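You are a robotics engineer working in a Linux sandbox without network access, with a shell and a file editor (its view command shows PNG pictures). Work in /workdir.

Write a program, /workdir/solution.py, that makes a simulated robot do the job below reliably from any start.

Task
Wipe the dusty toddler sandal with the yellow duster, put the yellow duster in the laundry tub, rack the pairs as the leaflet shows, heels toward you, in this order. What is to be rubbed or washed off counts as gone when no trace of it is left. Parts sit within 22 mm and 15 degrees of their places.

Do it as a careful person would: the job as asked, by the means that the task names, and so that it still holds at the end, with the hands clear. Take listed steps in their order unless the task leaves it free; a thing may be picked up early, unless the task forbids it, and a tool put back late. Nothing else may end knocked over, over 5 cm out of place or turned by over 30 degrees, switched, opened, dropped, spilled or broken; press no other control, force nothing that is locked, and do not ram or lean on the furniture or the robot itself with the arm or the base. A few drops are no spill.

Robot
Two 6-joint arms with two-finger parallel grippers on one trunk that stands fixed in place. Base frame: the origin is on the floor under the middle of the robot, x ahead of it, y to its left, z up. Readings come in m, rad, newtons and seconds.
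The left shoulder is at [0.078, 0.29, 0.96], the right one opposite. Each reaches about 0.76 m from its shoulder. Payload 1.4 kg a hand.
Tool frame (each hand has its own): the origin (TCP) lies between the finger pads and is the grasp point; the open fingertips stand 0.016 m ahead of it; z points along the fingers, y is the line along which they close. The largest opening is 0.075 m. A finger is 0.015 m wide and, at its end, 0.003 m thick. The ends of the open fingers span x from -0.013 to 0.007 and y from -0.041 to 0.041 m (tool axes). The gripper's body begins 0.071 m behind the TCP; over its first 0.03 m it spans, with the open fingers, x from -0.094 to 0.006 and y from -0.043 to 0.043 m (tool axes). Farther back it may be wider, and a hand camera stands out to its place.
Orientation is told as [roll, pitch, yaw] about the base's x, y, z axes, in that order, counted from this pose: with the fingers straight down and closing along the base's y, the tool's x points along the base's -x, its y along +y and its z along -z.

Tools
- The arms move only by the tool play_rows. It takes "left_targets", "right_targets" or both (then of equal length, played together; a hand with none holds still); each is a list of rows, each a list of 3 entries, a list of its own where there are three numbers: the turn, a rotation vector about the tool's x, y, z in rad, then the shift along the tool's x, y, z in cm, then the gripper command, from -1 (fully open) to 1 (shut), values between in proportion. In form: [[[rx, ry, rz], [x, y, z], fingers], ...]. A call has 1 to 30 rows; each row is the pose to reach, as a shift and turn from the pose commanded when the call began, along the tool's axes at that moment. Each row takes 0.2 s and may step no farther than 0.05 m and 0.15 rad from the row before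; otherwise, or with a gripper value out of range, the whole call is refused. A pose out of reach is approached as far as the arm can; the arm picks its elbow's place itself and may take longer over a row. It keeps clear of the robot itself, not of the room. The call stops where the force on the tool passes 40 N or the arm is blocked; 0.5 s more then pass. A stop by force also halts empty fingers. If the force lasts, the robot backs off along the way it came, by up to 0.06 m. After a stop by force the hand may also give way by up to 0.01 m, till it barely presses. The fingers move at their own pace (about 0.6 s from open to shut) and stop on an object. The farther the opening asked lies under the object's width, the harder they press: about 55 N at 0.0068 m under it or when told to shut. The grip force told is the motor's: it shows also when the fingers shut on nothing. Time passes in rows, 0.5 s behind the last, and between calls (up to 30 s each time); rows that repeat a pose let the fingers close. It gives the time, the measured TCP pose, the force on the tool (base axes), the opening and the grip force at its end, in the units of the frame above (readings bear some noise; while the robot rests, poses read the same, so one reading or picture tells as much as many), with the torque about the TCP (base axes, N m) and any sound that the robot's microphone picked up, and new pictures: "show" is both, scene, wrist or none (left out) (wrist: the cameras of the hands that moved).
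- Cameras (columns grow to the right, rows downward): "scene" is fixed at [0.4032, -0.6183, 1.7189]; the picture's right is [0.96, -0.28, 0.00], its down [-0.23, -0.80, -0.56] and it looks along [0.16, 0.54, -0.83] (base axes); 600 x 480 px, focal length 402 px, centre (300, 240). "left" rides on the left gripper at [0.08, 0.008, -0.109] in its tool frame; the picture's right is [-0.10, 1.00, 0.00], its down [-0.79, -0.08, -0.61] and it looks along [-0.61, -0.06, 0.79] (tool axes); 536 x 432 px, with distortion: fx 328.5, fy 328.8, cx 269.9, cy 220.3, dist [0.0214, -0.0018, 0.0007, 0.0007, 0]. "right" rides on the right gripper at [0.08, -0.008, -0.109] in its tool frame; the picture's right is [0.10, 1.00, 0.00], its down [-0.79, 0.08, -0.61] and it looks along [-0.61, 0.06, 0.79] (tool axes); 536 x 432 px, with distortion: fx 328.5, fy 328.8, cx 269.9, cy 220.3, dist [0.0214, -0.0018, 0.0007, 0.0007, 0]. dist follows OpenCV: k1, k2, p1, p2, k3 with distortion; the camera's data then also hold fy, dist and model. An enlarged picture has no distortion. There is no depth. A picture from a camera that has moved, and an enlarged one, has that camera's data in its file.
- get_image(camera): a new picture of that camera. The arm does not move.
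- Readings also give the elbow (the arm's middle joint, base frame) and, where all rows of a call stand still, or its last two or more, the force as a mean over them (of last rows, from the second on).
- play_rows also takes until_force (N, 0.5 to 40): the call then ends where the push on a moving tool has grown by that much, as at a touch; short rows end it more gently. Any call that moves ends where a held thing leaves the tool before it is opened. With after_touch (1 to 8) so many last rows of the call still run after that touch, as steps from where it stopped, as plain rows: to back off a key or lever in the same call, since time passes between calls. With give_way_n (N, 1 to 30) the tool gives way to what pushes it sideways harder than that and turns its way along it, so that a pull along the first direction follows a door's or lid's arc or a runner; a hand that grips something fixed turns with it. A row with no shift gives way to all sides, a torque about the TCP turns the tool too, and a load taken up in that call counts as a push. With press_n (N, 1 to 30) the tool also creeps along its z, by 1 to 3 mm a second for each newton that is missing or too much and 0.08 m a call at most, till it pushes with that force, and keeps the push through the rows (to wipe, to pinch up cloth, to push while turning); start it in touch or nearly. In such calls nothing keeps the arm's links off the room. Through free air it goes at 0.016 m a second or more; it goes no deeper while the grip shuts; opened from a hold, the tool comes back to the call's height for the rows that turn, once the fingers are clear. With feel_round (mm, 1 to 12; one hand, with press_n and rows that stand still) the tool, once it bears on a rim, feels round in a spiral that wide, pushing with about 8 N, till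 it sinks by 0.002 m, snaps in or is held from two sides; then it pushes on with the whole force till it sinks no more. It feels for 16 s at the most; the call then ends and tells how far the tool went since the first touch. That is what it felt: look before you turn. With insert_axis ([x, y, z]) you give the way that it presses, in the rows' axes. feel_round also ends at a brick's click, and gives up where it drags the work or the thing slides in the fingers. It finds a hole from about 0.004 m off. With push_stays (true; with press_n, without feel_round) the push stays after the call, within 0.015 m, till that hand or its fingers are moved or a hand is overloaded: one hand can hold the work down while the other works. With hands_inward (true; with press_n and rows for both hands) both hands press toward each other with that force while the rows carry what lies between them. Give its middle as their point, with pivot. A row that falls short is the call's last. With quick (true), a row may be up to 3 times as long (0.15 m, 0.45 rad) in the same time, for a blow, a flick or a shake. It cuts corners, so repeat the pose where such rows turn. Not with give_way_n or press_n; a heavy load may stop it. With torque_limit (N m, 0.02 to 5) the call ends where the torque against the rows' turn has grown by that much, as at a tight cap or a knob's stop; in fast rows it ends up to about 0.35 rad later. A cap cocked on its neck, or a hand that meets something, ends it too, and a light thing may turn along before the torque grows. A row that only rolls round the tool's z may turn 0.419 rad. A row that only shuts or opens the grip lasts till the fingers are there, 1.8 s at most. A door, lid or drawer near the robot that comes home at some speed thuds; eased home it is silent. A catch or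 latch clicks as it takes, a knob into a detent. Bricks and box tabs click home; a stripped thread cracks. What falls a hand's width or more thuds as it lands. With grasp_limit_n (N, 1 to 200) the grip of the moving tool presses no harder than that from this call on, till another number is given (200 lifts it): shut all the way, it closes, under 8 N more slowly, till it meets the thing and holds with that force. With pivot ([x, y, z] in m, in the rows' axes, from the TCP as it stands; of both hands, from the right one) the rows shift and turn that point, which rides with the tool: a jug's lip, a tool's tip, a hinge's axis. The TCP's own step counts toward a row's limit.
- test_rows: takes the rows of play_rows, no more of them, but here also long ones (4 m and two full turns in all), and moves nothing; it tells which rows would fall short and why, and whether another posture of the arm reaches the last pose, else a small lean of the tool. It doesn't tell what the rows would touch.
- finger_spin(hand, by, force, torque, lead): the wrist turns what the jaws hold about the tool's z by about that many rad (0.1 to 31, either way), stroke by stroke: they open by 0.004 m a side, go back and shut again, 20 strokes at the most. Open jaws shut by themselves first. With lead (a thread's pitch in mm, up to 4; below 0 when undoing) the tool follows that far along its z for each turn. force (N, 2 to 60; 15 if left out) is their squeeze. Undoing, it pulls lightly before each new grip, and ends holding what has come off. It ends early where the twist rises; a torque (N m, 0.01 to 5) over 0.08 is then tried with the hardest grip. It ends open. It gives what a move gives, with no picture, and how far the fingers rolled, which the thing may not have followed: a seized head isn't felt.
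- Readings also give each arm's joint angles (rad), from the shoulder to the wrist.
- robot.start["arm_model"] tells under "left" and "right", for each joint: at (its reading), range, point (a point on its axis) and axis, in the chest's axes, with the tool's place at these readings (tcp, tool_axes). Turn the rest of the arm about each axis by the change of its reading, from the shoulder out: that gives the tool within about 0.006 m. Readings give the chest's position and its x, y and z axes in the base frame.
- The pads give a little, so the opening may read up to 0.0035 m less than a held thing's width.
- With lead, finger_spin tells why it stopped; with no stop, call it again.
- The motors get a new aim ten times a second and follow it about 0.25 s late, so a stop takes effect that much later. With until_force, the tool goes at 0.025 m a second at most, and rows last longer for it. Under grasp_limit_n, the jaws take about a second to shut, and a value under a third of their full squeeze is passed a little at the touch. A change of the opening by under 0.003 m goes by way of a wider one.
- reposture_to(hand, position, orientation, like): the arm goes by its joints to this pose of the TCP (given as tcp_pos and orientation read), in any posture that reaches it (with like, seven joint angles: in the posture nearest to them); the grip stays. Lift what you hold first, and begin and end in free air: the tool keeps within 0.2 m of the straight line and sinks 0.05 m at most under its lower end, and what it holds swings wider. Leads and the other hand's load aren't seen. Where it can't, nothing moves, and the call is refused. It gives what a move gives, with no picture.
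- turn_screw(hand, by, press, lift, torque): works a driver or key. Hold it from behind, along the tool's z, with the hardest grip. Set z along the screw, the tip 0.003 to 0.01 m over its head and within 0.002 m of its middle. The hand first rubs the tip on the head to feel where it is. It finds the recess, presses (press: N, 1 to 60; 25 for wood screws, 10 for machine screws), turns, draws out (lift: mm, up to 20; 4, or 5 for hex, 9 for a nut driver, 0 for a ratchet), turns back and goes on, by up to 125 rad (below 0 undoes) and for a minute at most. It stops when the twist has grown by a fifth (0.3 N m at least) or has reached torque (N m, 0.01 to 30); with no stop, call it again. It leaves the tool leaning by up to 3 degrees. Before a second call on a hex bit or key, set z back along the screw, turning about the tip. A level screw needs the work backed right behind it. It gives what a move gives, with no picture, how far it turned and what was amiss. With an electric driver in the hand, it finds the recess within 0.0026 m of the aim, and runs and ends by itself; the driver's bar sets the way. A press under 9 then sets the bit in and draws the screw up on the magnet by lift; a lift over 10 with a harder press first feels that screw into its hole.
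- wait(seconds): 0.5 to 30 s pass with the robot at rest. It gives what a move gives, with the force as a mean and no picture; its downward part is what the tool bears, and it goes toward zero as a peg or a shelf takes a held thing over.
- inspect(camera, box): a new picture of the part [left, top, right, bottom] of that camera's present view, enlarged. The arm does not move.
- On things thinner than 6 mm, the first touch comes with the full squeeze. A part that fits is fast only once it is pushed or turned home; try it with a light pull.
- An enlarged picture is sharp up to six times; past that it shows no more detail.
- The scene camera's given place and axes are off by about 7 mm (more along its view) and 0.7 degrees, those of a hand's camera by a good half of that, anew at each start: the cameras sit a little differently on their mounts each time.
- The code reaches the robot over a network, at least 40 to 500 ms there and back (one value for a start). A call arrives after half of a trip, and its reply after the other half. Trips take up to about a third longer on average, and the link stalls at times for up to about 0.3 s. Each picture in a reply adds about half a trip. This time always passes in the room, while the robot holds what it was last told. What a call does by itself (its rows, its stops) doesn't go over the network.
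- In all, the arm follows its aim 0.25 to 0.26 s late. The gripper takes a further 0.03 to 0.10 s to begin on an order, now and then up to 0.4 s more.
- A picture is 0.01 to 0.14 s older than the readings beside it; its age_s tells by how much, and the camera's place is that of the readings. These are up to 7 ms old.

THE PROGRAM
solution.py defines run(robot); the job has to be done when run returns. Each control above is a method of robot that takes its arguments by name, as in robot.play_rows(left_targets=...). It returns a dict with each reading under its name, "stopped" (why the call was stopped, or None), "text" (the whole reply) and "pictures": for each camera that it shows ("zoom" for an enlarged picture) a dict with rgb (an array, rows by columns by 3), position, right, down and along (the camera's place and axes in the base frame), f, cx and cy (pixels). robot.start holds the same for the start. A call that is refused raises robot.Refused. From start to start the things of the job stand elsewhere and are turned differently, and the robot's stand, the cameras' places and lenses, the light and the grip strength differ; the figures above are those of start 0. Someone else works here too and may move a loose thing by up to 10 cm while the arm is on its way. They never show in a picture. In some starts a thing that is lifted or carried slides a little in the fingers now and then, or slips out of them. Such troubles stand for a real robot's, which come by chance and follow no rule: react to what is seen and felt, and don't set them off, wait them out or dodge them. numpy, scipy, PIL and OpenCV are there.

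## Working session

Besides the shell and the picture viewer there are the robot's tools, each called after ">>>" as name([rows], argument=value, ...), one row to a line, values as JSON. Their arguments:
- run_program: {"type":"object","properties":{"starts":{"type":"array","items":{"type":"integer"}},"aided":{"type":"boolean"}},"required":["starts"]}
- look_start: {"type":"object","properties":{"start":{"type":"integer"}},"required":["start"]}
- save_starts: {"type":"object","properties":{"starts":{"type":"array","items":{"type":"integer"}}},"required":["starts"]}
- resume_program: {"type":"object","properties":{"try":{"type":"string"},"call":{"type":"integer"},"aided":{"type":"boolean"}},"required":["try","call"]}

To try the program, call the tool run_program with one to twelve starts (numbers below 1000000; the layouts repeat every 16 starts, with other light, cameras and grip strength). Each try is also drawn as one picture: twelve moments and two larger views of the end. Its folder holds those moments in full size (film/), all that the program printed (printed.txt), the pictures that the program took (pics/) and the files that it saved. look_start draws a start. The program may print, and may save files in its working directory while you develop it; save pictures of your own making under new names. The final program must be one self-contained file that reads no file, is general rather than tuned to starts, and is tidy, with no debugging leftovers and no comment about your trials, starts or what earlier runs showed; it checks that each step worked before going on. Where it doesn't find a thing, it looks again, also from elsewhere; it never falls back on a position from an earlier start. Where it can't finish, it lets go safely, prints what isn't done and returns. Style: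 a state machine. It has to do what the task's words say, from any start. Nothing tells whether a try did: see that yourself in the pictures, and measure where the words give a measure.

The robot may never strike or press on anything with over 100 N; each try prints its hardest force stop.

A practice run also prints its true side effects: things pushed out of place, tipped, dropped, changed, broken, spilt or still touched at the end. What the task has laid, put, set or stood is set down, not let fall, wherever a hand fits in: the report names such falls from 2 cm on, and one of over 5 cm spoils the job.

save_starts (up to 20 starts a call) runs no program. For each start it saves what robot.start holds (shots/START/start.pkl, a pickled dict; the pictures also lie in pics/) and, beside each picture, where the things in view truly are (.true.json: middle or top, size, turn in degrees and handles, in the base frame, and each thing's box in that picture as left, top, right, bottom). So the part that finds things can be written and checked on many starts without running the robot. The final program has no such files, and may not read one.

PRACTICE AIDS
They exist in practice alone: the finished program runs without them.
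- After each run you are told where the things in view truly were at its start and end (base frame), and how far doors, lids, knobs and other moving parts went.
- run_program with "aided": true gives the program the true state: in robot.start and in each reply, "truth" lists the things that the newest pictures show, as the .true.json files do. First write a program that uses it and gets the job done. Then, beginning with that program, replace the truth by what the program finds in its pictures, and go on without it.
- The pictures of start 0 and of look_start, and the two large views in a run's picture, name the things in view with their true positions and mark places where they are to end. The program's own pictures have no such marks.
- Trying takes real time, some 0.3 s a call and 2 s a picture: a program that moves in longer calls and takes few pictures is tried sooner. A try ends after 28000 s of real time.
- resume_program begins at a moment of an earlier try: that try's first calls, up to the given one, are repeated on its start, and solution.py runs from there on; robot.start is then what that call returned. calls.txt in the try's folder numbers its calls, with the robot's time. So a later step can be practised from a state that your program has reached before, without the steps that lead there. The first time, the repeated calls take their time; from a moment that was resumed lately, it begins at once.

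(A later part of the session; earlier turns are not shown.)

View /workdir/dev/a.png

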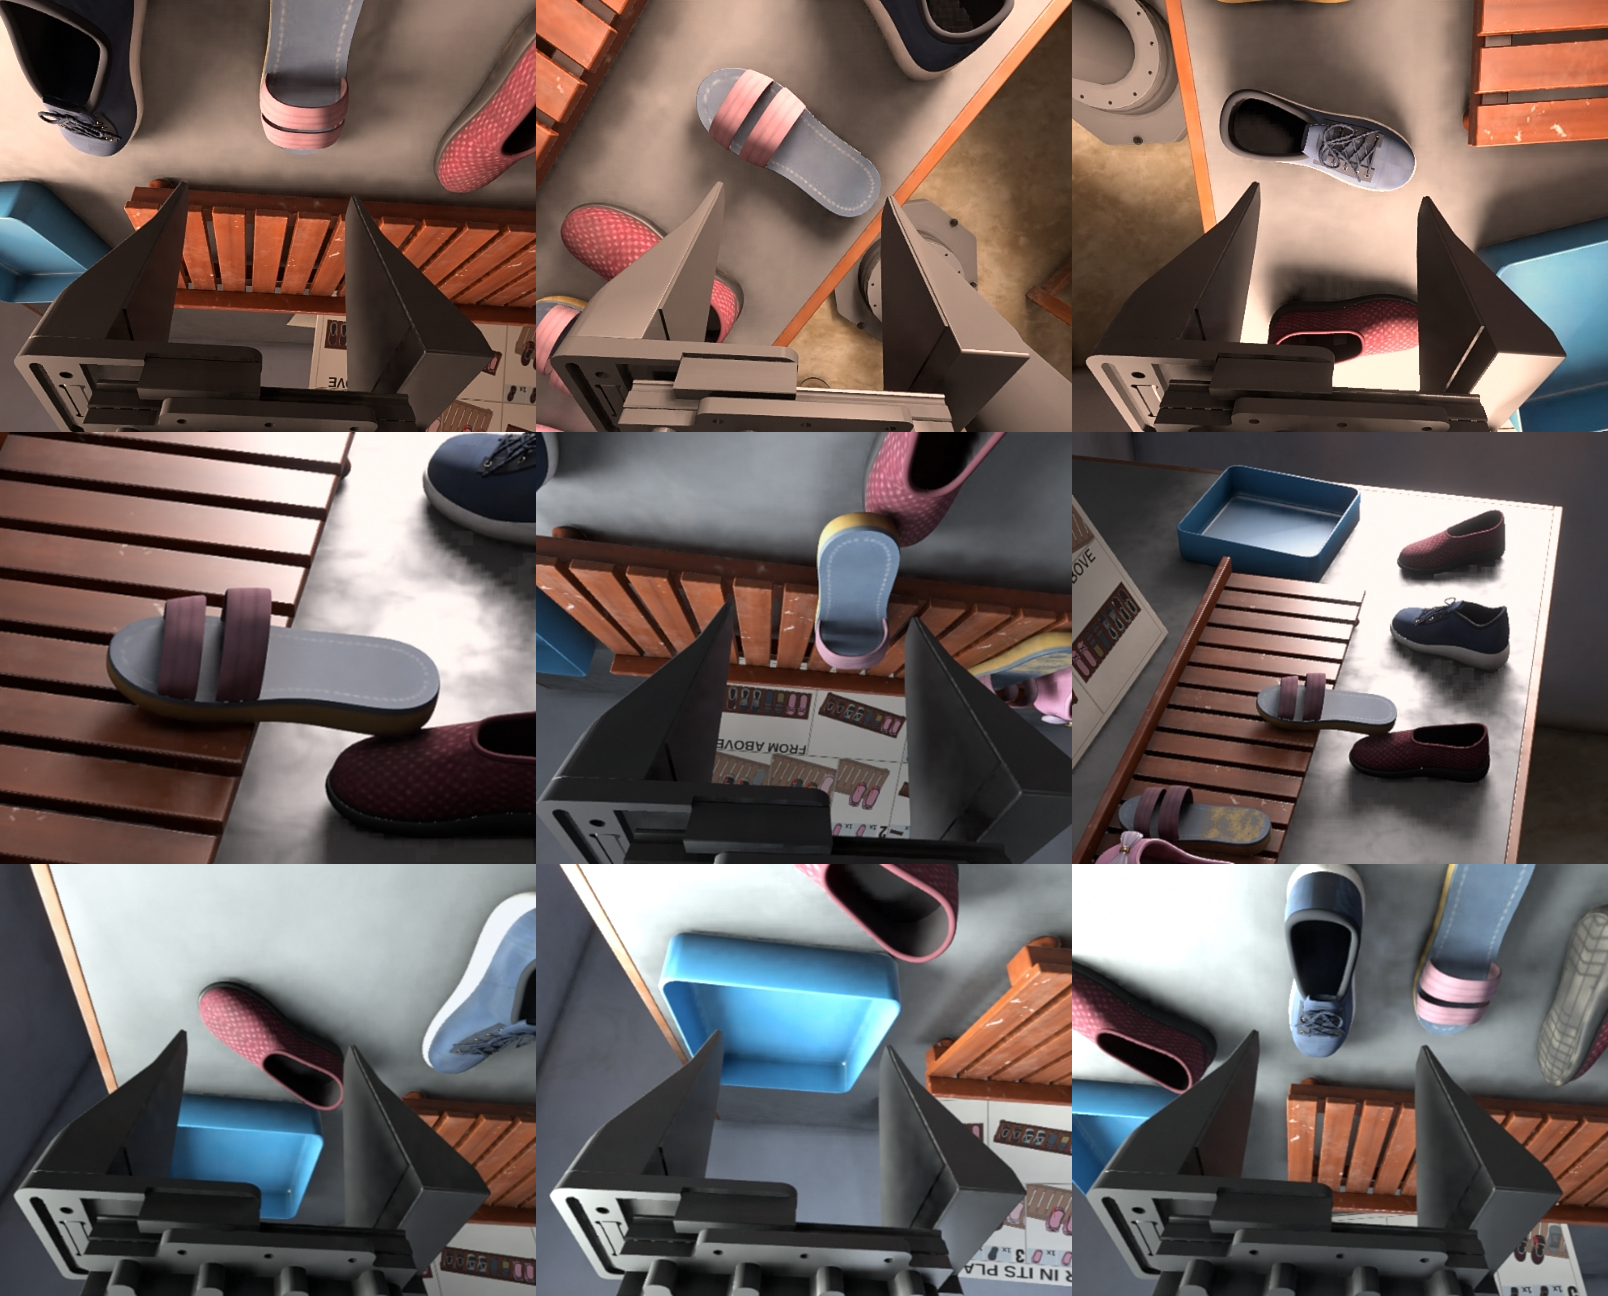

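```bash
cd /workdir && ls && wc -l src/*.py && cat src/00_head.py src/05_things.py src/10_geometry.py
```

```text
__pycache__
dev
pics
runs
shots
solution.py
src
start0
   21 src/00_head.py
   60 src/05_things.py
  130 src/10_geometry.py
  142 src/20_shapes.py
  256 src/30_vision.py
  303 src/40_scene.py
  179 src/50_arm.py
  179 src/60_plan.py
  212 src/70_skills.py
  291 src/80_job.py
 1773 total
import copy
from collections import namedtuple
from contextlib import suppress
from enum import Enum, auto
from functools import cached_property

import cv2
import numpy as np
from scipy import ndimage
from scipy.interpolate import CubicSpline, make_interp_spline
from scipy.linalg import block_diag
from scipy.spatial import KDTree
from scipy.spatial.transform import Rotation

UP = np.array([0.0, 0.0, 1.0])
FINGERS_DOWN = np.diag([-1.0, 1.0, -1.0])
SIDES = {"left": 1.0, "right": -1.0}
FULL_OPENING = 0.075
deg = np.radians


# ---------------------------------------------------------------- the things of the job

TABLE = 0.74
RACK_TOP = 0.04

# A kind of shoe: curves round it from the sole up (see ring), the colours between them, its straps (see arch),
# its most telling colour, and how high above the sole the fingers take it.
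Kind = namedtuple("Kind", "rings bands straps colour grip_height")
KINDS = {
    "clog": Kind(
        [(-67, 70, 22, 22, 26, 24, 0, 0, 0, 0, 4),
         (-71, 71, 24, 25, 28, 26, 11, 12, 12, 13, 15),
         (-70, 66, 23, 24, 27, 26, 21, 20, 22, 27, 31),
         (-71, 46, 21, 23, 25, 24, 25, 25, 27, 37, 43),
         (-68, 24, 21, 23, 22, 20, 25, 26, 25, 33, 49)],
        ["pink", "pink", "pink", "pink", "lining"], [], "pink", 0.025),
    "sandal": Kind(
        [(-69, 69, 22, 21, 26, 25, 0, 0, 0, 0, 3),
         (-73, 72, 22, 22, 28, 24, 5, 6, 6, 6, 8),
         (-72, 72, 23, 23, 27, 26, 14, 15, 12, 10, 15),
         (-72, 70, 22, 22, 25, 23, 17, 17, 14, 12, 15)],
        ["tan", "tan", "footbed", "footbed"],
        [((6, 25, 12, 47), (25, 29, 12, 44)), ((33, 28, 13, 37), (50, 26, 13, 33))], "pink", 0.016),
    "trainer": Kind(
        [(-71, 67, 23, 20, 24, 20, 1, 0, 0, 1, 8),
         (-74, 73, 24, 22, 25, 23, 9, 8, 7, 9, 12),
         (-71, 72, 22, 19, 24, 23, 25, 22, 16, 11, 15),
         (-71, 65, 21, 19, 22, 20, 38, 36, 32, 26, 27),
         (-68, 27, 20, 18, 18, 12, 57, 50, 48, 46, 45),
         (-66, -9, 18, 19, 18, 15, 65, 58, 54, 56, 60),
         (-61, -12, 14, 17, 14, 12, 70, 60, 55, 58, 65)],
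        ["white", "white", "blue", "blue", "blue", "blue", "black"], [], "blue", 0.04),
    "slip-on": Kind(
        [(-70, 68, 22, 19, 24, 20, 1, 0, 0, 1, 7),
         (-73, 72, 22, 20, 24, 22, 14, 18, 13, 11, 13),
         (-70, 66, 21, 19, 21, 20, 30, 28, 25, 22, 23),
         (-69, 34, 18, 18, 17, 13, 46, 43, 38, 34, 36),
         (-67, 9, 16, 18, 15, 12, 52, 46, 43, 41, 41),
         (-63, 7, 15, 16, 13, 11, 54, 46, 44, 41, 41)],
        ["black", "red", "red", "red", "red", "black"], [], "red", 0.03),
}

# The leaflet's steps in their order: kind, foot (1 left, -1 right), place to the left of the rack's middle.
LEAFLET = [("clog", 1, 0.255), ("clog", -1, 0.185), ("sandal", 1, 0.108), ("sandal", -1, 0.038),
           ("trainer", 1, -0.038), ("trainer", -1, -0.108), ("slip-on", 1, -0.185), ("slip-on", -1, -0.255)]

# Colours in logarithmic red-green and blue-green contrast and brightness:
# hue (degrees), saturation, its spread, spread across the hue, brightness, its spread.
COLOURS = {
    "pink": (22, 0.26, 0.09, 0.04, 5.0, 0.5), "lining": (24, 0.32, 0.11, 0.03, 5.0, 0.45),
    "red": (12, 0.47, 0.11, 0.04, 4.3, 0.7), "blue": (121, 0.20, 0.07, 0.03, 4.1, 0.7),
    "footbed": (130, 0.13, 0.06, 0.025, 5.0, 0.4), "white": (-20, 0.03, 0.05, 0.035, 4.9, 0.6),
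    "black": (20, 0.03, 0.07, 0.04, 3.3, 0.6), "tan": (-60, 0.33, 0.12, 0.07, 4.3, 0.8),
    "wood": (-27, 0.44, 0.18, 0.05, 4.7, 0.45), "aqua": (154, 0.5, 0.2, 0.06, 4.6, 0.6),
    "yellow": (-82, 2.0, 0.6, 0.12, 4.3, 0.5), "dust": (-65, 0.15, 0.1, 0.025, 5.1, 0.35),
    "table": (0, 0.0, 0.025, 0.028, 4.8, 0.6),
}
HUES = {name: number for number, name in enumerate(COLOURS)}


# ---------------------------------------------------------------- geometry

def turn(vector):
    return Rotation.from_rotvec(vector).as_matrix()


def turn_vector(matrix):
    return Rotation.from_matrix(matrix).as_rotvec()


def about(axis, angle):
    """Rotation matrices about base axis 0, 1 or 2, for one angle or an array of them."""
    c, s = np.cos(angle), np.sin(angle)
    i, j = (axis + 1) % 3, (axis + 2) % 3
    m = np.zeros(np.shape(angle) + (3, 3))
    m[..., axis, axis] = 1
    m[..., i, i], m[..., j, j], m[..., j, i], m[..., i, j] = c, c, s, -s
    return m


def attitude(yaw, tilt, lean=0.0):
    """Tool axes: fingers down, leaned sideways, tilted forward, then turned to the yaw."""
    return about(2, yaw) @ about(1, -tilt) @ about(0, lean) @ FINGERS_DOWN


def wrap(angle):
    return (angle + np.pi) % (2 * np.pi) - np.pi


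def grid(*axes):
    """All combinations of the values along the axes, one to a row."""
    return np.stack(np.meshgrid(*axes, indexing="ij"), -1).reshape(-1, len(axes))


def span(half, step):
    n = int(round(half / step))
    return np.arange(-n, n + 1) * step


def placed(points, pose):
    """Points of a thing's own frame, for the thing standing at pose (x, y, z, heading)."""
    pose = np.asarray(pose, float)
    return points @ np.swapaxes(about(2, pose[..., 3]), -1, -2) + pose[..., None, :3]


def spot(point, pose):
    return placed(np.array([point], float), pose)[..., 0, :]


def unplaced(points, pose):
    return (points - pose[:3]) @ about(2, pose[3])


def clearance(eye, points, balls):
    """By how much the lines of sight to the points miss all of the balls (x, y, z, radius)."""
    rays = (points - eye) / np.linalg.norm(points - eye, axis=-1, keepdims=True)
    return (np.linalg.norm(np.cross(balls[:, None, :3] - eye, rays), axis=2) - balls[:, 3:]).min(0, initial=1.0)


LEAST_BEND = 0.25


class Kinematics:
    """Closed-form model of one arm.

    A posture holds: azimuth, rise of the upper arm, elbow bend, wrist bend, wrist swing, roll.
    """

    def __init__(self, model, chest):
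        used = [0, 1, 3, 4, 5, 6]
        points = np.array(model["point"])[used] + chest
        axes = np.array(model["axis"])[used]
        tcp, tool = np.array(model["tcp"]) + chest, np.array(model["tool_axes"]).T
        along = np.linalg.lstsq(np.stack([axes[4], -axes[5]], 1), points[5] - points[4], rcond=None)[0]
        wrist = points[4] + along[0] * axes[4]
        self.base = np.array([points[0, 0], points[0, 1], points[1, 2]])
        self.offset = np.linalg.norm(points[1] - self.base)
        self.links = [np.linalg.norm(b - a) for a, b in
                      ((points[1], points[2]), (points[2], points[3]), (points[3], wrist))]
        self.wrist = tool.T @ (wrist - tcp)
        room = np.array(model["range"])[used] - np.array(model["at"])[used, None]
        now = self.posture(tcp, tool)
        self.low, self.high = now + room[:, 0], now + room[:, 1]
        self.low[0], self.high[0] = -deg(100), deg(100)
        self.low[1], self.high[1] = now[1] - room[1, 1], now[1] - room[1, 0]
        self.low[2] = LEAST_BEND
        for joint in (4, 5):
            self.high[joint] = (room[joint, 1] - room[joint, 0]) / 2
            self.low[joint] = -self.high[joint]

    def posture(self, position, axes):
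        """The postures for tool poses; for those that are too far, with the elbow at its straightest."""
        upper, fore, hand = self.links
        wrist = position + axes @ self.wrist - self.base
        azimuth = np.arctan2(wrist[..., 1], wrist[..., 0])
        m = about(2, -azimuth) @ axes @ FINGERS_DOWN
        tilt = np.arctan2(-m[..., 0, 2], m[..., 2, 2])
        swing = -np.arcsin(np.clip(m[..., 1, 2], -1, 1))
        roll = np.arctan2(m[..., 1, 0], m[..., 1, 1])
        out = np.hypot(wrist[..., 0], wrist[..., 1]) - self.offset - hand * np.sin(tilt)
        high = wrist[..., 2] + hand * np.cos(tilt)
        reach = np.hypot(out, high)
        bend = np.arccos(np.clip((reach ** 2 - upper ** 2 - fore ** 2) / (2 * upper * fore), -1, np.cos(LEAST_BEND)))
        rise = np.arctan2(high, out) + np.arctan2(fore * np.sin(bend), upper + fore * np.cos(bend))
        return np.stack([azimuth, rise, bend, rise - bend - tilt + np.pi / 2, swing, roll], -1)

    def slack(self, posture):
        """The least room (rad) that any joint has left; with none a pose is out of reach."""
        return np.minimum(posture - self.low, self.high - posture).min(-1)

    def limited(self, posture):
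        return posture.clip(self.low + 0.02, self.high - 0.02)

    def chain(self, posture):
        """Shoulder, elbow, wrist joint, wrist centre and TCP of postures, and the tool's axes."""
        azimuth, rise, bend, wrist_bend, swing, roll = np.moveaxis(np.asarray(posture), -1, 0)
        out = about(2, azimuth)[..., 0]
        joints = [self.base + self.offset * out]
        for length, slope in zip(self.links, (rise, rise - bend, rise - bend - wrist_bend)):
            joints.append(joints[-1] + length * (np.cos(slope)[..., None] * out + np.sin(slope)[..., None] * UP))
        tilt = rise - bend - wrist_bend + np.pi / 2
        axes = about(2, azimuth) @ about(1, -tilt) @ about(0, swing) @ about(2, roll) @ FINGERS_DOWN
        joints.append(joints[-1] - axes @ self.wrist)
        return np.stack(joints, -2), axes

    def pose(self, posture):
        joints, axes = self.chain(posture)
        return joints[..., -1, :], axes
```

```bash
cd /workdir && cat src/20_shapes.py src/30_vision.py
```

```text
# ---------------------------------------------------------------- what the things look like

def covered(view, points, triangles, gap=0.004):
    """Which points lie behind one of the triangles, as the camera sees them."""
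    at, depth = view.project(points)
    corners, far = view.project(np.swapaxes(triangles, 0, 1))
    low, high, nearest = corners.min(0).T, corners.max(0).T, far.min(0)
    near = np.flatnonzero((high[0] > at[:, 0].min()) & (low[0] < at[:, 0].max()) & (high[1] > at[:, 1].min())
                          & (low[1] < at[:, 1].max()) & (nearest > 0.02))
    p, t = np.nonzero((at[:, :1] >= low[0, near]) & (at[:, :1] <= high[0, near]) & (at[:, 1:] >= low[1, near])
                      & (at[:, 1:] <= high[1, near]) & (nearest[near] < depth[:, None] - gap))
    arms = corners[:, near[t]] - at[p]
    b, c = arms[[1, 2, 0]], arms[[2, 0, 1]]
    share = b[..., 0] * c[..., 1] - b[..., 1] * c[..., 0]
    share /= share.sum(0) + 1e-9
    hit = (share.min(0) > -1e-4) & ((share * far[:, near[t]]).sum(0) < depth[p] - gap)
    return np.bincount(p[hit], minlength=len(points)) > 0


class Shape:
    """A surface of four-cornered faces. Each sheet is a grid of points with a colour for each band."""

    def __init__(self, sheets):
        points, faces, colours, count = [], [], [], 0
        for sheet, bands in sheets:
            index = count + np.arange(sheet[..., 0].size).reshape(sheet.shape[:2])
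            faces.append(np.stack([index[:-1, :-1], index[:-1, 1:], index[1:, 1:], index[1:, :-1]], -1).reshape(-1, 4))
            colours += [band for band in bands for _ in range(sheet.shape[1] - 1)]
            points.append(sheet.reshape(-1, 3))
            count += index.size
        self.points = np.vstack(points)
        self.radius = np.linalg.norm(self.points, axis=1).max()
        _, kept, same = np.unique(self.points.round(6) + 0.0, axis=0, return_index=True, return_inverse=True)
        self.faces = kept[same.ravel()][np.vstack(faces)]
        self.colours = np.array([HUES[colour] for colour in colours])
        corners = self.points[self.faces]
        self.middles = corners.mean(1)
        self.normals = np.cross(corners[:, 2] - corners[:, 0], corners[:, 3] - corners[:, 1]) / 2
        self.triangles = np.vstack([corners[:, :3], corners[:, [0, 2, 3]]])
        sides = {}
        for number, face in enumerate(self.faces):
            for pair in zip(face, np.roll(face, 1)):
                if pair[0] != pair[1]:
                    sides.setdefault(tuple(sorted(pair)), []).append(number)
        self.edges = np.array(list(sides))
        self.sides = np.array([(f[0], f[-1]) for f in sides.values()])
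        unit = self.normals / (np.linalg.norm(self.normals, axis=1, keepdims=True) + 1e-12)
        first, second = self.sides.T
        self.sharp = ((first == second) | (self.colours[first] != self.colours[second])
                      | ((unit[first] * unit[second]).sum(1) < 0.1)) & (self.colours[first] != HUES["table"])

    def marks(self, view, pose, others):
        """What shows of the shape at this pose: faces with their shares of the picture, and edges."""
        rays = unplaced(view.eye, pose) - self.middles
        facing = (rays * self.normals).sum(1) / np.linalg.norm(rays, axis=1) ** 3
        outline = facing[self.sides[:, 0]] * facing[self.sides[:, 1]] < 0
        edges = self.edges[self.sharp | outline]
        points = placed(np.vstack([self.middles, self.points[edges].mean(1)]), pose)
        free = view.shows(points)
        if not free.any():
            return np.zeros(0, int), np.zeros(0), edges[:0]
        shown = ~covered(view, points, placed(self.triangles, pose))
        free &= shown & ~covered(view, points, others)
        count = len(facing)
        area = np.abs(facing) / (np.abs(facing) * shown[:count]).sum()
        return np.flatnonzero(free[:count]), area[free[:count]], edges[free[count:]]

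    @cached_property
    def field(self):
        """Distances from the shape, taken as solid down to the ground: a grid's corner, its step, the values."""
        low, high = self.points.min(0) - 0.06, self.points.max(0) + 0.06
        low[2] = 0
        step = max(0.002, np.prod(high - low) ** (1 / 3) / 85)
        size = np.ceil((high - low) / step).astype(int)
        tops = np.full(size[:2], -1, np.float32)
        corners = self.points[self.faces]
        for face in corners[np.argsort(corners[..., 2].max(1))]:
            cv2.fillConvexPoly(tops, ((face - low) / step).round().astype(np.int32)[:, 1::-1].copy(), face[:, 2].max())
        above = np.arange(size[2]) * step > np.where(tops > 0, tops, -1)[..., None]
        return low, step, (ndimage.distance_transform_edt(above) * step).astype(np.float32)

    def distance(self, points):
        low, step, values = self.field
        index = np.clip(((points - low) / step + 0.5).astype(int), 0, np.array(values.shape) - 1)
        return values[index[..., 0], index[..., 1], index[..., 2]]


def ring(back, front, *sizes, count=28):
    """A closed curve round a shoe, from its ends, four half widths and five heights (mm, heel to toe)."""
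    angle = np.linspace(0, 2 * np.pi, count + 1)
    along = (1 - np.cos(angle)) / 2
    stations = np.array([0.15, 0.4, 0.65, 0.85])
    width = CubicSpline(stations, sizes[:4] / (2 * np.sqrt(stations * (1 - stations))))(np.clip(along, 0.05, 0.95))
    height = CubicSpline(np.linspace(0, 1, 5), sizes[4:])(along)
    return np.stack([back + along * (front - back), -np.sin(angle) * width, height], -1) / 1000


def arch(along, half_width, foot, top):
    angle = np.linspace(0, np.pi, 11)
    return np.stack([np.full(11, along), half_width * np.cos(angle),
                     foot + (top - foot) * np.abs(np.sin(angle)) ** 0.8], -1) / 1000


def shoe_shape(kind, foot):
    """The surface of a shoe, toe along x. A left shoe (foot 1) curves to the right, its mate to the left."""
    rings = np.array([ring(*row) for row in kind.rings])
    sheets = [(np.concatenate([rings, rings[-1:] * [1, 0, 1]]), kind.bands)]
    sheets += [(np.array([arch(*back), arch(*front)]), ["pink"]) for back, front in kind.straps]
    curve = CubicSpline(np.linspace(-0.075, 0.075, 6), np.array([0.3, 0.2, 1.2, 1.1, -1.0, -2.1]) / 1000)
    for sheet, _ in sheets:
        sheet[..., 1] += foot * curve(sheet[..., 0])
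    return Shape(sheets)


def rack_shape():
    def band(profile, colour):
        return np.array([[(x, y, z) for x in np.linspace(-0.086, 0.075, 5)] for y, z in profile]), [colour]

    sheets = [band([(y - 0.0145, RACK_TOP), (y + 0.0145, RACK_TOP)], "wood") for y in span(0.285, 0.285 / 8)]
    for end in (1, -1):
        sheets.append(band([(end * 0.2995, RACK_TOP), (end * 0.2995, 0.031)], "wood"))
        sheets.append(band([(end * 0.3, 0.0), (end * 0.33, 0.0)], "table"))
    rail = ((0.075, RACK_TOP), (0.075, 0.062), (0.086, 0.062), (0.086, RACK_TOP))
    return Shape(sheets + [(np.array([[(x, y, z) for y in span(0.3, 0.05)] for x, z in rail]), ["wood"] * 3)])


def tub_shape():
    angle = np.linspace(0, 2 * np.pi, 41)
    outline = np.stack([np.cos(angle), np.sin(angle), 0 * angle], -1)
    outline /= (outline ** 14).sum(1, keepdims=True) ** (1 / 14)
    levels = ((0.95, 0.0), (1.0, 0.044), (0.93, 0.004), (0.5, 0.004), (0.0, 0.004))
    return Shape([(np.array([outline * [0.097, 0.09, 0] * size + z * UP for size, z in levels]), ["aqua"] * 4)])


def block_shape(half_length, half_width, height, colour):
    """A rounded block, for things that only have to be kept clear of."""
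    angle = np.linspace(0, 2 * np.pi, 25)
    outline = np.stack([np.cos(angle), np.sin(angle), 0 * angle], -1)
    outline *= [half_length, half_width, 0] / (outline ** 4).sum(1, keepdims=True) ** 0.25
    return Shape([(np.array([outline, outline + height * UP, 0 * outline + height * UP]), [colour] * 2)])


# ---------------------------------------------------------------- reading pictures

NOTHING = np.zeros((0, 3, 3))


class View:
    """A picture and the camera that took it."""

    def __init__(self, picture):
        rgb, self.f = np.ascontiguousarray(picture["rgb"]), float(picture["f"])
        self.centre = np.array([picture["cx"], picture["cy"]], float)
        self.eye = np.array(picture["position"], float)
        self.axes = Rotation.from_matrix(np.stack([picture[k] for k in ("right", "down", "along")], 1)).as_matrix()
        self.size = np.array(rgb.shape[1::-1])
        if picture.get("dist") is not None:
            lens = np.array([[self.f, 0, self.centre[0]], [0, picture["fy"], self.centre[1]], [0, 0, 1]])
            rgb = cv2.undistort(rgb, lens, np.array(picture["dist"]))
        self.rgb, self.slopes = rgb, {}
        red, green, blue = np.moveaxis(np.log(cv2.GaussianBlur(rgb.astype(np.float32), (0, 0), 0.7) + 12), -1, 0)
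        self.tones = np.stack([red - green, blue - green, (red + green + blue) / 3], -1)
        tones = self.tones[::4, ::4].reshape(-1, 3)
        grey = tones[(np.abs(tones[:, :2]).max(1) < 0.15) & (tones[:, 2] < 5.5)]
        if len(grey) > 200:
            self.tones[..., :2] -= np.median(grey[:, :2], 0)
        self.likeness = self.colour_likeness()
        self.yellow = ndimage.binary_opening((self.likeness[HUES["yellow"]] > 0.5) & (self.tones[..., 1] < -0.7))
        self.hidden = cv2.dilate(self.yellow.astype(np.uint8), np.ones((5, 5)))
        self.pivot = self.eye

    def project(self, points):
        local = (points - self.eye) @ self.axes
        depth = np.maximum(local[..., 2], 0.01)
        return self.centre + self.f * local[..., :2] / depth[..., None], depth

    def shows(self, points):
        at = self.project(points)[0].round().astype(int)
        inside = np.clip(at, 8, self.size - 9)
        return (at == inside).all(-1) & (self.hidden[inside[..., 1], inside[..., 0]] == 0)

    def onto(self, pixels, height):
        """Where the rays through these pixels meet a level plane."""
        rays = np.concatenate([(pixels - self.centre) / self.f, np.ones_like(pixels[..., :1])], -1) @ self.axes.T
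        return self.eye + rays * ((height - self.eye[2]) / np.minimum(rays[..., 2], -1e-3))[..., None]

    def scale(self, point):
        return self.f / self.project(point)[1]

    def swayed(self, sway):
        """The same picture from a camera shifted by sway[:3] and turned by sway[3:] about the pivot."""
        other, tip = copy.copy(self), turn(sway[3:])
        other.eye, other.axes = self.pivot + sway[:3] + tip @ (self.eye - self.pivot), tip @ self.axes
        return other

    def unswayed(self, points, sways):
        """Where the points would have to be to look as they do from each of the swayed cameras."""
        return self.pivot + (points - self.pivot - sways[:, None, :3]) @ turn(sways[:, 3:])

    def hide(self, triangles=NOTHING, balls=()):
        """Leave out of all matching what lies behind these triangles and balls (x, y, z, radius)."""
        for corners in self.project(triangles)[0].round().astype(np.int32):
            cv2.fillConvexPoly(self.hidden, corners, 1)
        for ball in balls:
            at = self.project(ball[:3])[0].clip(-1e6, 1e6).round().astype(int)
            cv2.circle(self.hidden, at.tolist(), int(ball[3] * self.scale(ball[:3])), 1, -1)

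    def colour_likeness(self):
        """For each pixel and colour, how much it speaks for (up to 1) or against (down to -1) that colour."""
        red, blue, light = np.moveaxis(self.tones, -1, 0).copy()
        odds = []
        for hue, saturation, spread, across, brightness, bright_spread in COLOURS.values():
            c, s = float(np.cos(deg(hue))), float(np.sin(deg(hue)))
            off = 1 + (((c * red + s * blue - saturation) / spread) ** 2 + ((c * blue - s * red) / across) ** 2
                       + ((light - brightness) / bright_spread) ** 2) / 6
            odds.append(0.01 + 1 / (spread * across * bright_spread * np.sqrt(off) * (off * off) ** 2))
        odds = np.array(odds)
        usual = (odds[HUES["table"]] + odds.mean(0)) / 2
        odds[HUES["footbed"]] += odds[HUES["dust"]]
        glare = self.rgb.min(2) > 240
        return np.clip(np.log(odds / usual) / 2.5, -1, 1) * (1 - 0.8 * glare.astype(np.float32))

    def colour(self, points, colours):
        """The likeness of the pixels at these points to the colours with these numbers."""
        at = self.project(points)[0].round().astype(int)
        inside = np.clip(at, 0, self.size - 1)
        return self.likeness[colours, inside[..., 1], inside[..., 0]] * (at == inside).all(-1)

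    def edge(self, at, normals, blur):
        """How clearly (0 to 1) an edge with this normal runs through each pixel position."""
        level = max(0, int(round(2 * np.log2(blur / 0.7))))
        if level not in self.slopes:
            blur = 0.7 * 2 ** (level / 2)
            tones = cv2.GaussianBlur(self.tones * np.float32([2.2, 2.2, 1.7]), (0, 0), blur * 0.8) * (blur / 8)
            dx, dy = cv2.Sobel(tones, -1, 1, 0), cv2.Sobel(tones, -1, 0, 1)
            self.slopes[level] = np.stack([(dx * dx).sum(2), (dx * dy).sum(2), (dy * dy).sum(2)], -1)
        xx, xy, yy = np.moveaxis(cv2.remap(self.slopes[level], at.astype(np.float32), None, cv2.INTER_LINEAR), -1, 0)
        across = xx * normals[:, 0] ** 2 + 2 * xy * normals[:, 0] * normals[:, 1] + yy * normals[:, 1] ** 2
        clear = np.maximum(np.sqrt(np.abs(across)) - np.sqrt(np.abs(xx + yy - across)), 0)
        return clear / (clear + 0.06)


Fit = namedtuple("Fit", "pose colour edges share")


def merit(fit):
    return fit.colour + 2 * fit.edges


class Pattern:
    """What a shape at a pose shows in a view, behind the triangles of other things."""

    def __init__(self, view, shape, pose, others=NOTHING):
        faces, self.areas, edges = shape.marks(view, pose, others)
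        self.middles, self.colours = shape.middles[faces], shape.colours[faces]
        ends = view.project(placed(shape.points, pose))[0][edges]
        run = ends[:, 1] - ends[:, 0]
        self.lengths = np.linalg.norm(run, axis=1) + 1e-6
        self.normals = run[:, ::-1] * [-1, 1] / self.lengths[:, None]
        self.points = shape.points[edges].mean(1)
        self.usable = len(edges) > 10 and self.areas.sum() > 0.1
        self.scale = np.median(view.scale(placed(self.points, pose))) if self.usable else 0.0

    def match(self, view, put, blur):
        """How well colours and edges (blurred by so many metres) agree with the picture, where `put` takes them."""
        colour = view.colour(put(self.middles), self.colours) @ self.areas
        edges = view.edge(view.project(put(self.points))[0], self.normals, blur * self.scale) @ self.lengths
        return colour, edges / self.lengths.sum()

    def rate(self, view, pose):
        if not self.usable:
            return Fit(pose, 0.0, 0.0, 0.0)
        colour, edges = self.match(view, lambda points: placed(points, pose[None]), 0.0007)
        return Fit(pose, colour[0] / self.areas.sum(), edges[0], self.areas.sum())

    def pulls(self, view, at, reach):
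        """For each piece of edge, the way (mm) to the nearest clear edge in the picture, and its weight."""
        per_mm, steps = self.scale / 1000, span(reach, reach / 12)
        clear = view.edge(at + (steps * per_mm)[:, None, None] * self.normals, self.normals, 0.25 * reach * per_mm)
        best = (clear * np.exp(-1.4 * (steps / reach) ** 2)[:, None]).argmax(0)
        trust = clear[best, np.arange(len(best))] ** 2 / (1 + (3 * steps[best] / reach) ** 2)
        return steps[best], np.minimum(self.lengths / per_mm, 12) / 15 * trust


def patterns(view, shapes, poses, others=NOTHING):
    solids = [placed(shape.triangles, pose) for shape, pose in zip(shapes, poses)]
    return [Pattern(view, shape, pose, np.vstack([others] + solids[:i] + solids[i + 1:]))
            for i, (shape, pose) in enumerate(zip(shapes, poses))]


def near_colour(view, colour, places, radius):
    """Those of a grid of places (rows, columns, xyz) that have a patch of the colour within the radius."""
    patch = ndimage.uniform_filter(view.colour(places + 0.03 * UP, HUES[colour]), 3) > 0.35
    step = np.linalg.norm(places[1, 0, :2] - places[0, 0, :2])
    return places[(ndimage.distance_transform_edt(~patch) * step <= radius) & view.shows(places) & patch.any()]


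def search(view, shape, places, headings, others=NOTHING, count=6, apart=0.025):
    """The best rough matches of a shape among these places (x, y, z) and headings, no two of them alike."""
    found = [np.zeros((0, 5))]
    tiles = np.floor(places[:, :2] / 0.09)
    for tile in np.unique(tiles, axis=0):
        part = places[(tiles == tile).all(1)]
        for heading in headings:
            pattern = Pattern(view, shape, np.r_[part.mean(0), heading], others)
            if pattern.usable:
                poses = np.c_[part, np.full(len(part), heading)]
                colour, edges = pattern.match(view, lambda points: placed(points, poses), 0.0035)
                found.append(np.c_[poses, colour + 2 * edges])
    found, best = np.vstack(found), []
    while len(best) < count and len(found):
        best.append(found[found[:, 4].argmax(), :4])
        found = found[(np.linalg.norm(found[:, :3] - best[-1][:3], axis=1) > apart)
                      | (np.cos(found[:, 3] - best[-1][3]) < 0.7)]
    return best


def adjust(view, shapes, poses, gives, spread, sway=np.zeros(6), others=NOTHING, reaches=(7, 5, 4, 3, 2, 1.5)):
    """Pull the edges of shapes onto those of the picture, looking so many mm far in turn.

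    Each shape's outline may shift by about its entry in `gives`, and the camera may sway with the covariance `spread`.
    Gives the sway, the covariance that is left to it, and the fits.
    """
    spreads = [np.diag([give, give, give / shape.radius]) ** 2 for shape, give in zip(shapes, gives)]
    normal = stiffness = np.linalg.inv(block_diag(spread, *spreads))
    state = np.r_[sway, np.zeros(3 * len(shapes))]
    free = np.eye(4)[[0, 1, 3]]
    for number, reach in enumerate((*reaches, None)):
        camera, now = view.swayed(state[:6]), np.reshape(poses, (-1, 4)) + state[6:].reshape(-1, 3) @ free
        if number % 3 == 0 or reach is None:
            seen = patterns(camera, shapes, now, others)
        if reach is None:
            return state[:6], np.linalg.inv(normal)[:6, :6], [pattern.rate(camera, pose) for pattern, pose in zip(seen, now)]
        normal, pull = stiffness.copy(), -stiffness @ state
        cameras = [view.swayed(state[:6] + 1e-4 * unit) for unit in np.eye(6)]
        for i, pattern in enumerate(seen):
            if pattern.usable:
                points = placed(pattern.points, now[i])
                at = camera.project(points)[0]
                moved = [other.project(points)[0] for other in cameras]
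                moved += list(camera.project(placed(pattern.points, now[i] + 1e-4 * free))[0])
                slopes = ((np.array(moved) - at) * pattern.normals).sum(2) * 1e7 / pattern.scale
                ways, weights = pattern.pulls(camera, at, reach)
                index = np.r_[0:6, 6 + 3 * i:9 + 3 * i]
                normal[np.ix_(index, index)] += (slopes * weights) @ slopes.T
                pull[index] += (slopes * weights) @ ways
        state += np.linalg.solve(normal, pull)


def refine(view, shape, pose, others=NOTHING, give=0.03):
    """The fit of one shape near a pose, in the picture of a camera whose place is taken as given."""
    return adjust(view, [shape], [pose], [give], 1e-12 * np.eye(6), others=others)[2][0]


def locate(view, shape, pose, others):
    """The best fit of a shape within a few centimetres of a pose, however it is turned."""
    places = pose[:3] + grid(span(0.03, 0.005), span(0.03, 0.005), [0])
    starts = [pose] + search(view, shape, places, pose[3] + deg(np.arange(0, 360, 15)), others, 4, 0.012)
    return max((refine(view, shape, start, others) for start in starts), key=merit)


def rough_sway(view, shapes, poses, spread):
    """About how far a camera is swayed from its given place, going by things at known poses."""
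    random, root = np.random.default_rng(0), np.linalg.cholesky(spread)
    seen = [(pattern, pose) for pattern, pose in zip(patterns(view, shapes, poses), poses) if pattern.usable]
    draws = np.vstack([np.zeros(6), 1.4 * random.normal(size=(2000, 6))])
    for blur, scatter in ((0.006, 0.35), (0.004, 0.15), (0.0025, 0.0)):
        scores, sways = -0.01 * (draws ** 2).sum(1), draws @ root.T
        for pattern, pose in seen:
            colour, edges = pattern.match(view, lambda points: view.unswayed(placed(points, pose), sways), blur)
            scores += (colour / pattern.areas.sum() + 2 * edges) * min(1, pattern.lengths.sum() / 500)
        best = draws[np.argsort(-scores)[:20]]
        draws = np.vstack([best, np.repeat(best, 30, 0) + scatter * random.normal(size=(600, 6))])
    return root @ best[0]


def finger_cover(position, axes, width):
    """Triangles that stand for what the gripper hides from its own camera."""
    finger = np.array([(0.005, 0.002, 0.019), (-0.005, -0.001, 0.018), (-0.085, 0.0, -0.062), (0.007, 0.034, -0.062)])
    both = [(finger + [0, width / 2, 0]) * [1, side, 1] for side in (1, -1)]
    body = np.array([(0.007, 0.08, -0.06), (0.007, -0.08, -0.06), (-0.09, -0.08, -0.06), (-0.09, 0.08, -0.06)])
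    return position + np.array([quad[corners] for quad in both + [body] for corners in ([0, 1, 2], [0, 2, 3])]) @ axes.T


def mount_error(view, position, axes, width):
    """How far (tool axes) a hand's camera sits from its given place, going by the fingers' edges in its picture."""
    lines = np.array([[(-45.5, 1.5, -29), (-5.5, 0, 16.5)], [(4.5, 3, 16.5), (6.5, 7, -14)], [(6.5, 7, -14), (6.5, 23, -51)]])
    lines = lines[[0, 0, 1, 2]] / 1000 + [0, width / 2, 0]
    lines = np.vstack([lines, lines * [1, -1, 1]])
    along = np.linspace(0.08, 0.92, 8)[:, None, None]
    points = position + (lines[:, 0] + along * (lines[:, 1] - lines[:, 0])).reshape(-1, 3) @ axes.T
    run = np.tile(np.diff(view.project(position + lines @ axes.T)[0], axis=1)[:, 0], (8, 1))
    normals = run[:, ::-1] * [-1, 1] / np.linalg.norm(run, axis=1, keepdims=True)
    errors = grid(span(0.008, 0.001), span(0.009, 0.0005), span(0.006, 0.001))
    clear = view.edge(view.project(points - (errors @ axes.T)[:, None])[0], normals, 1.4).mean(1)
    return errors[(clear - 1000 * (errors ** 2).sum(1)).argmax()]
```

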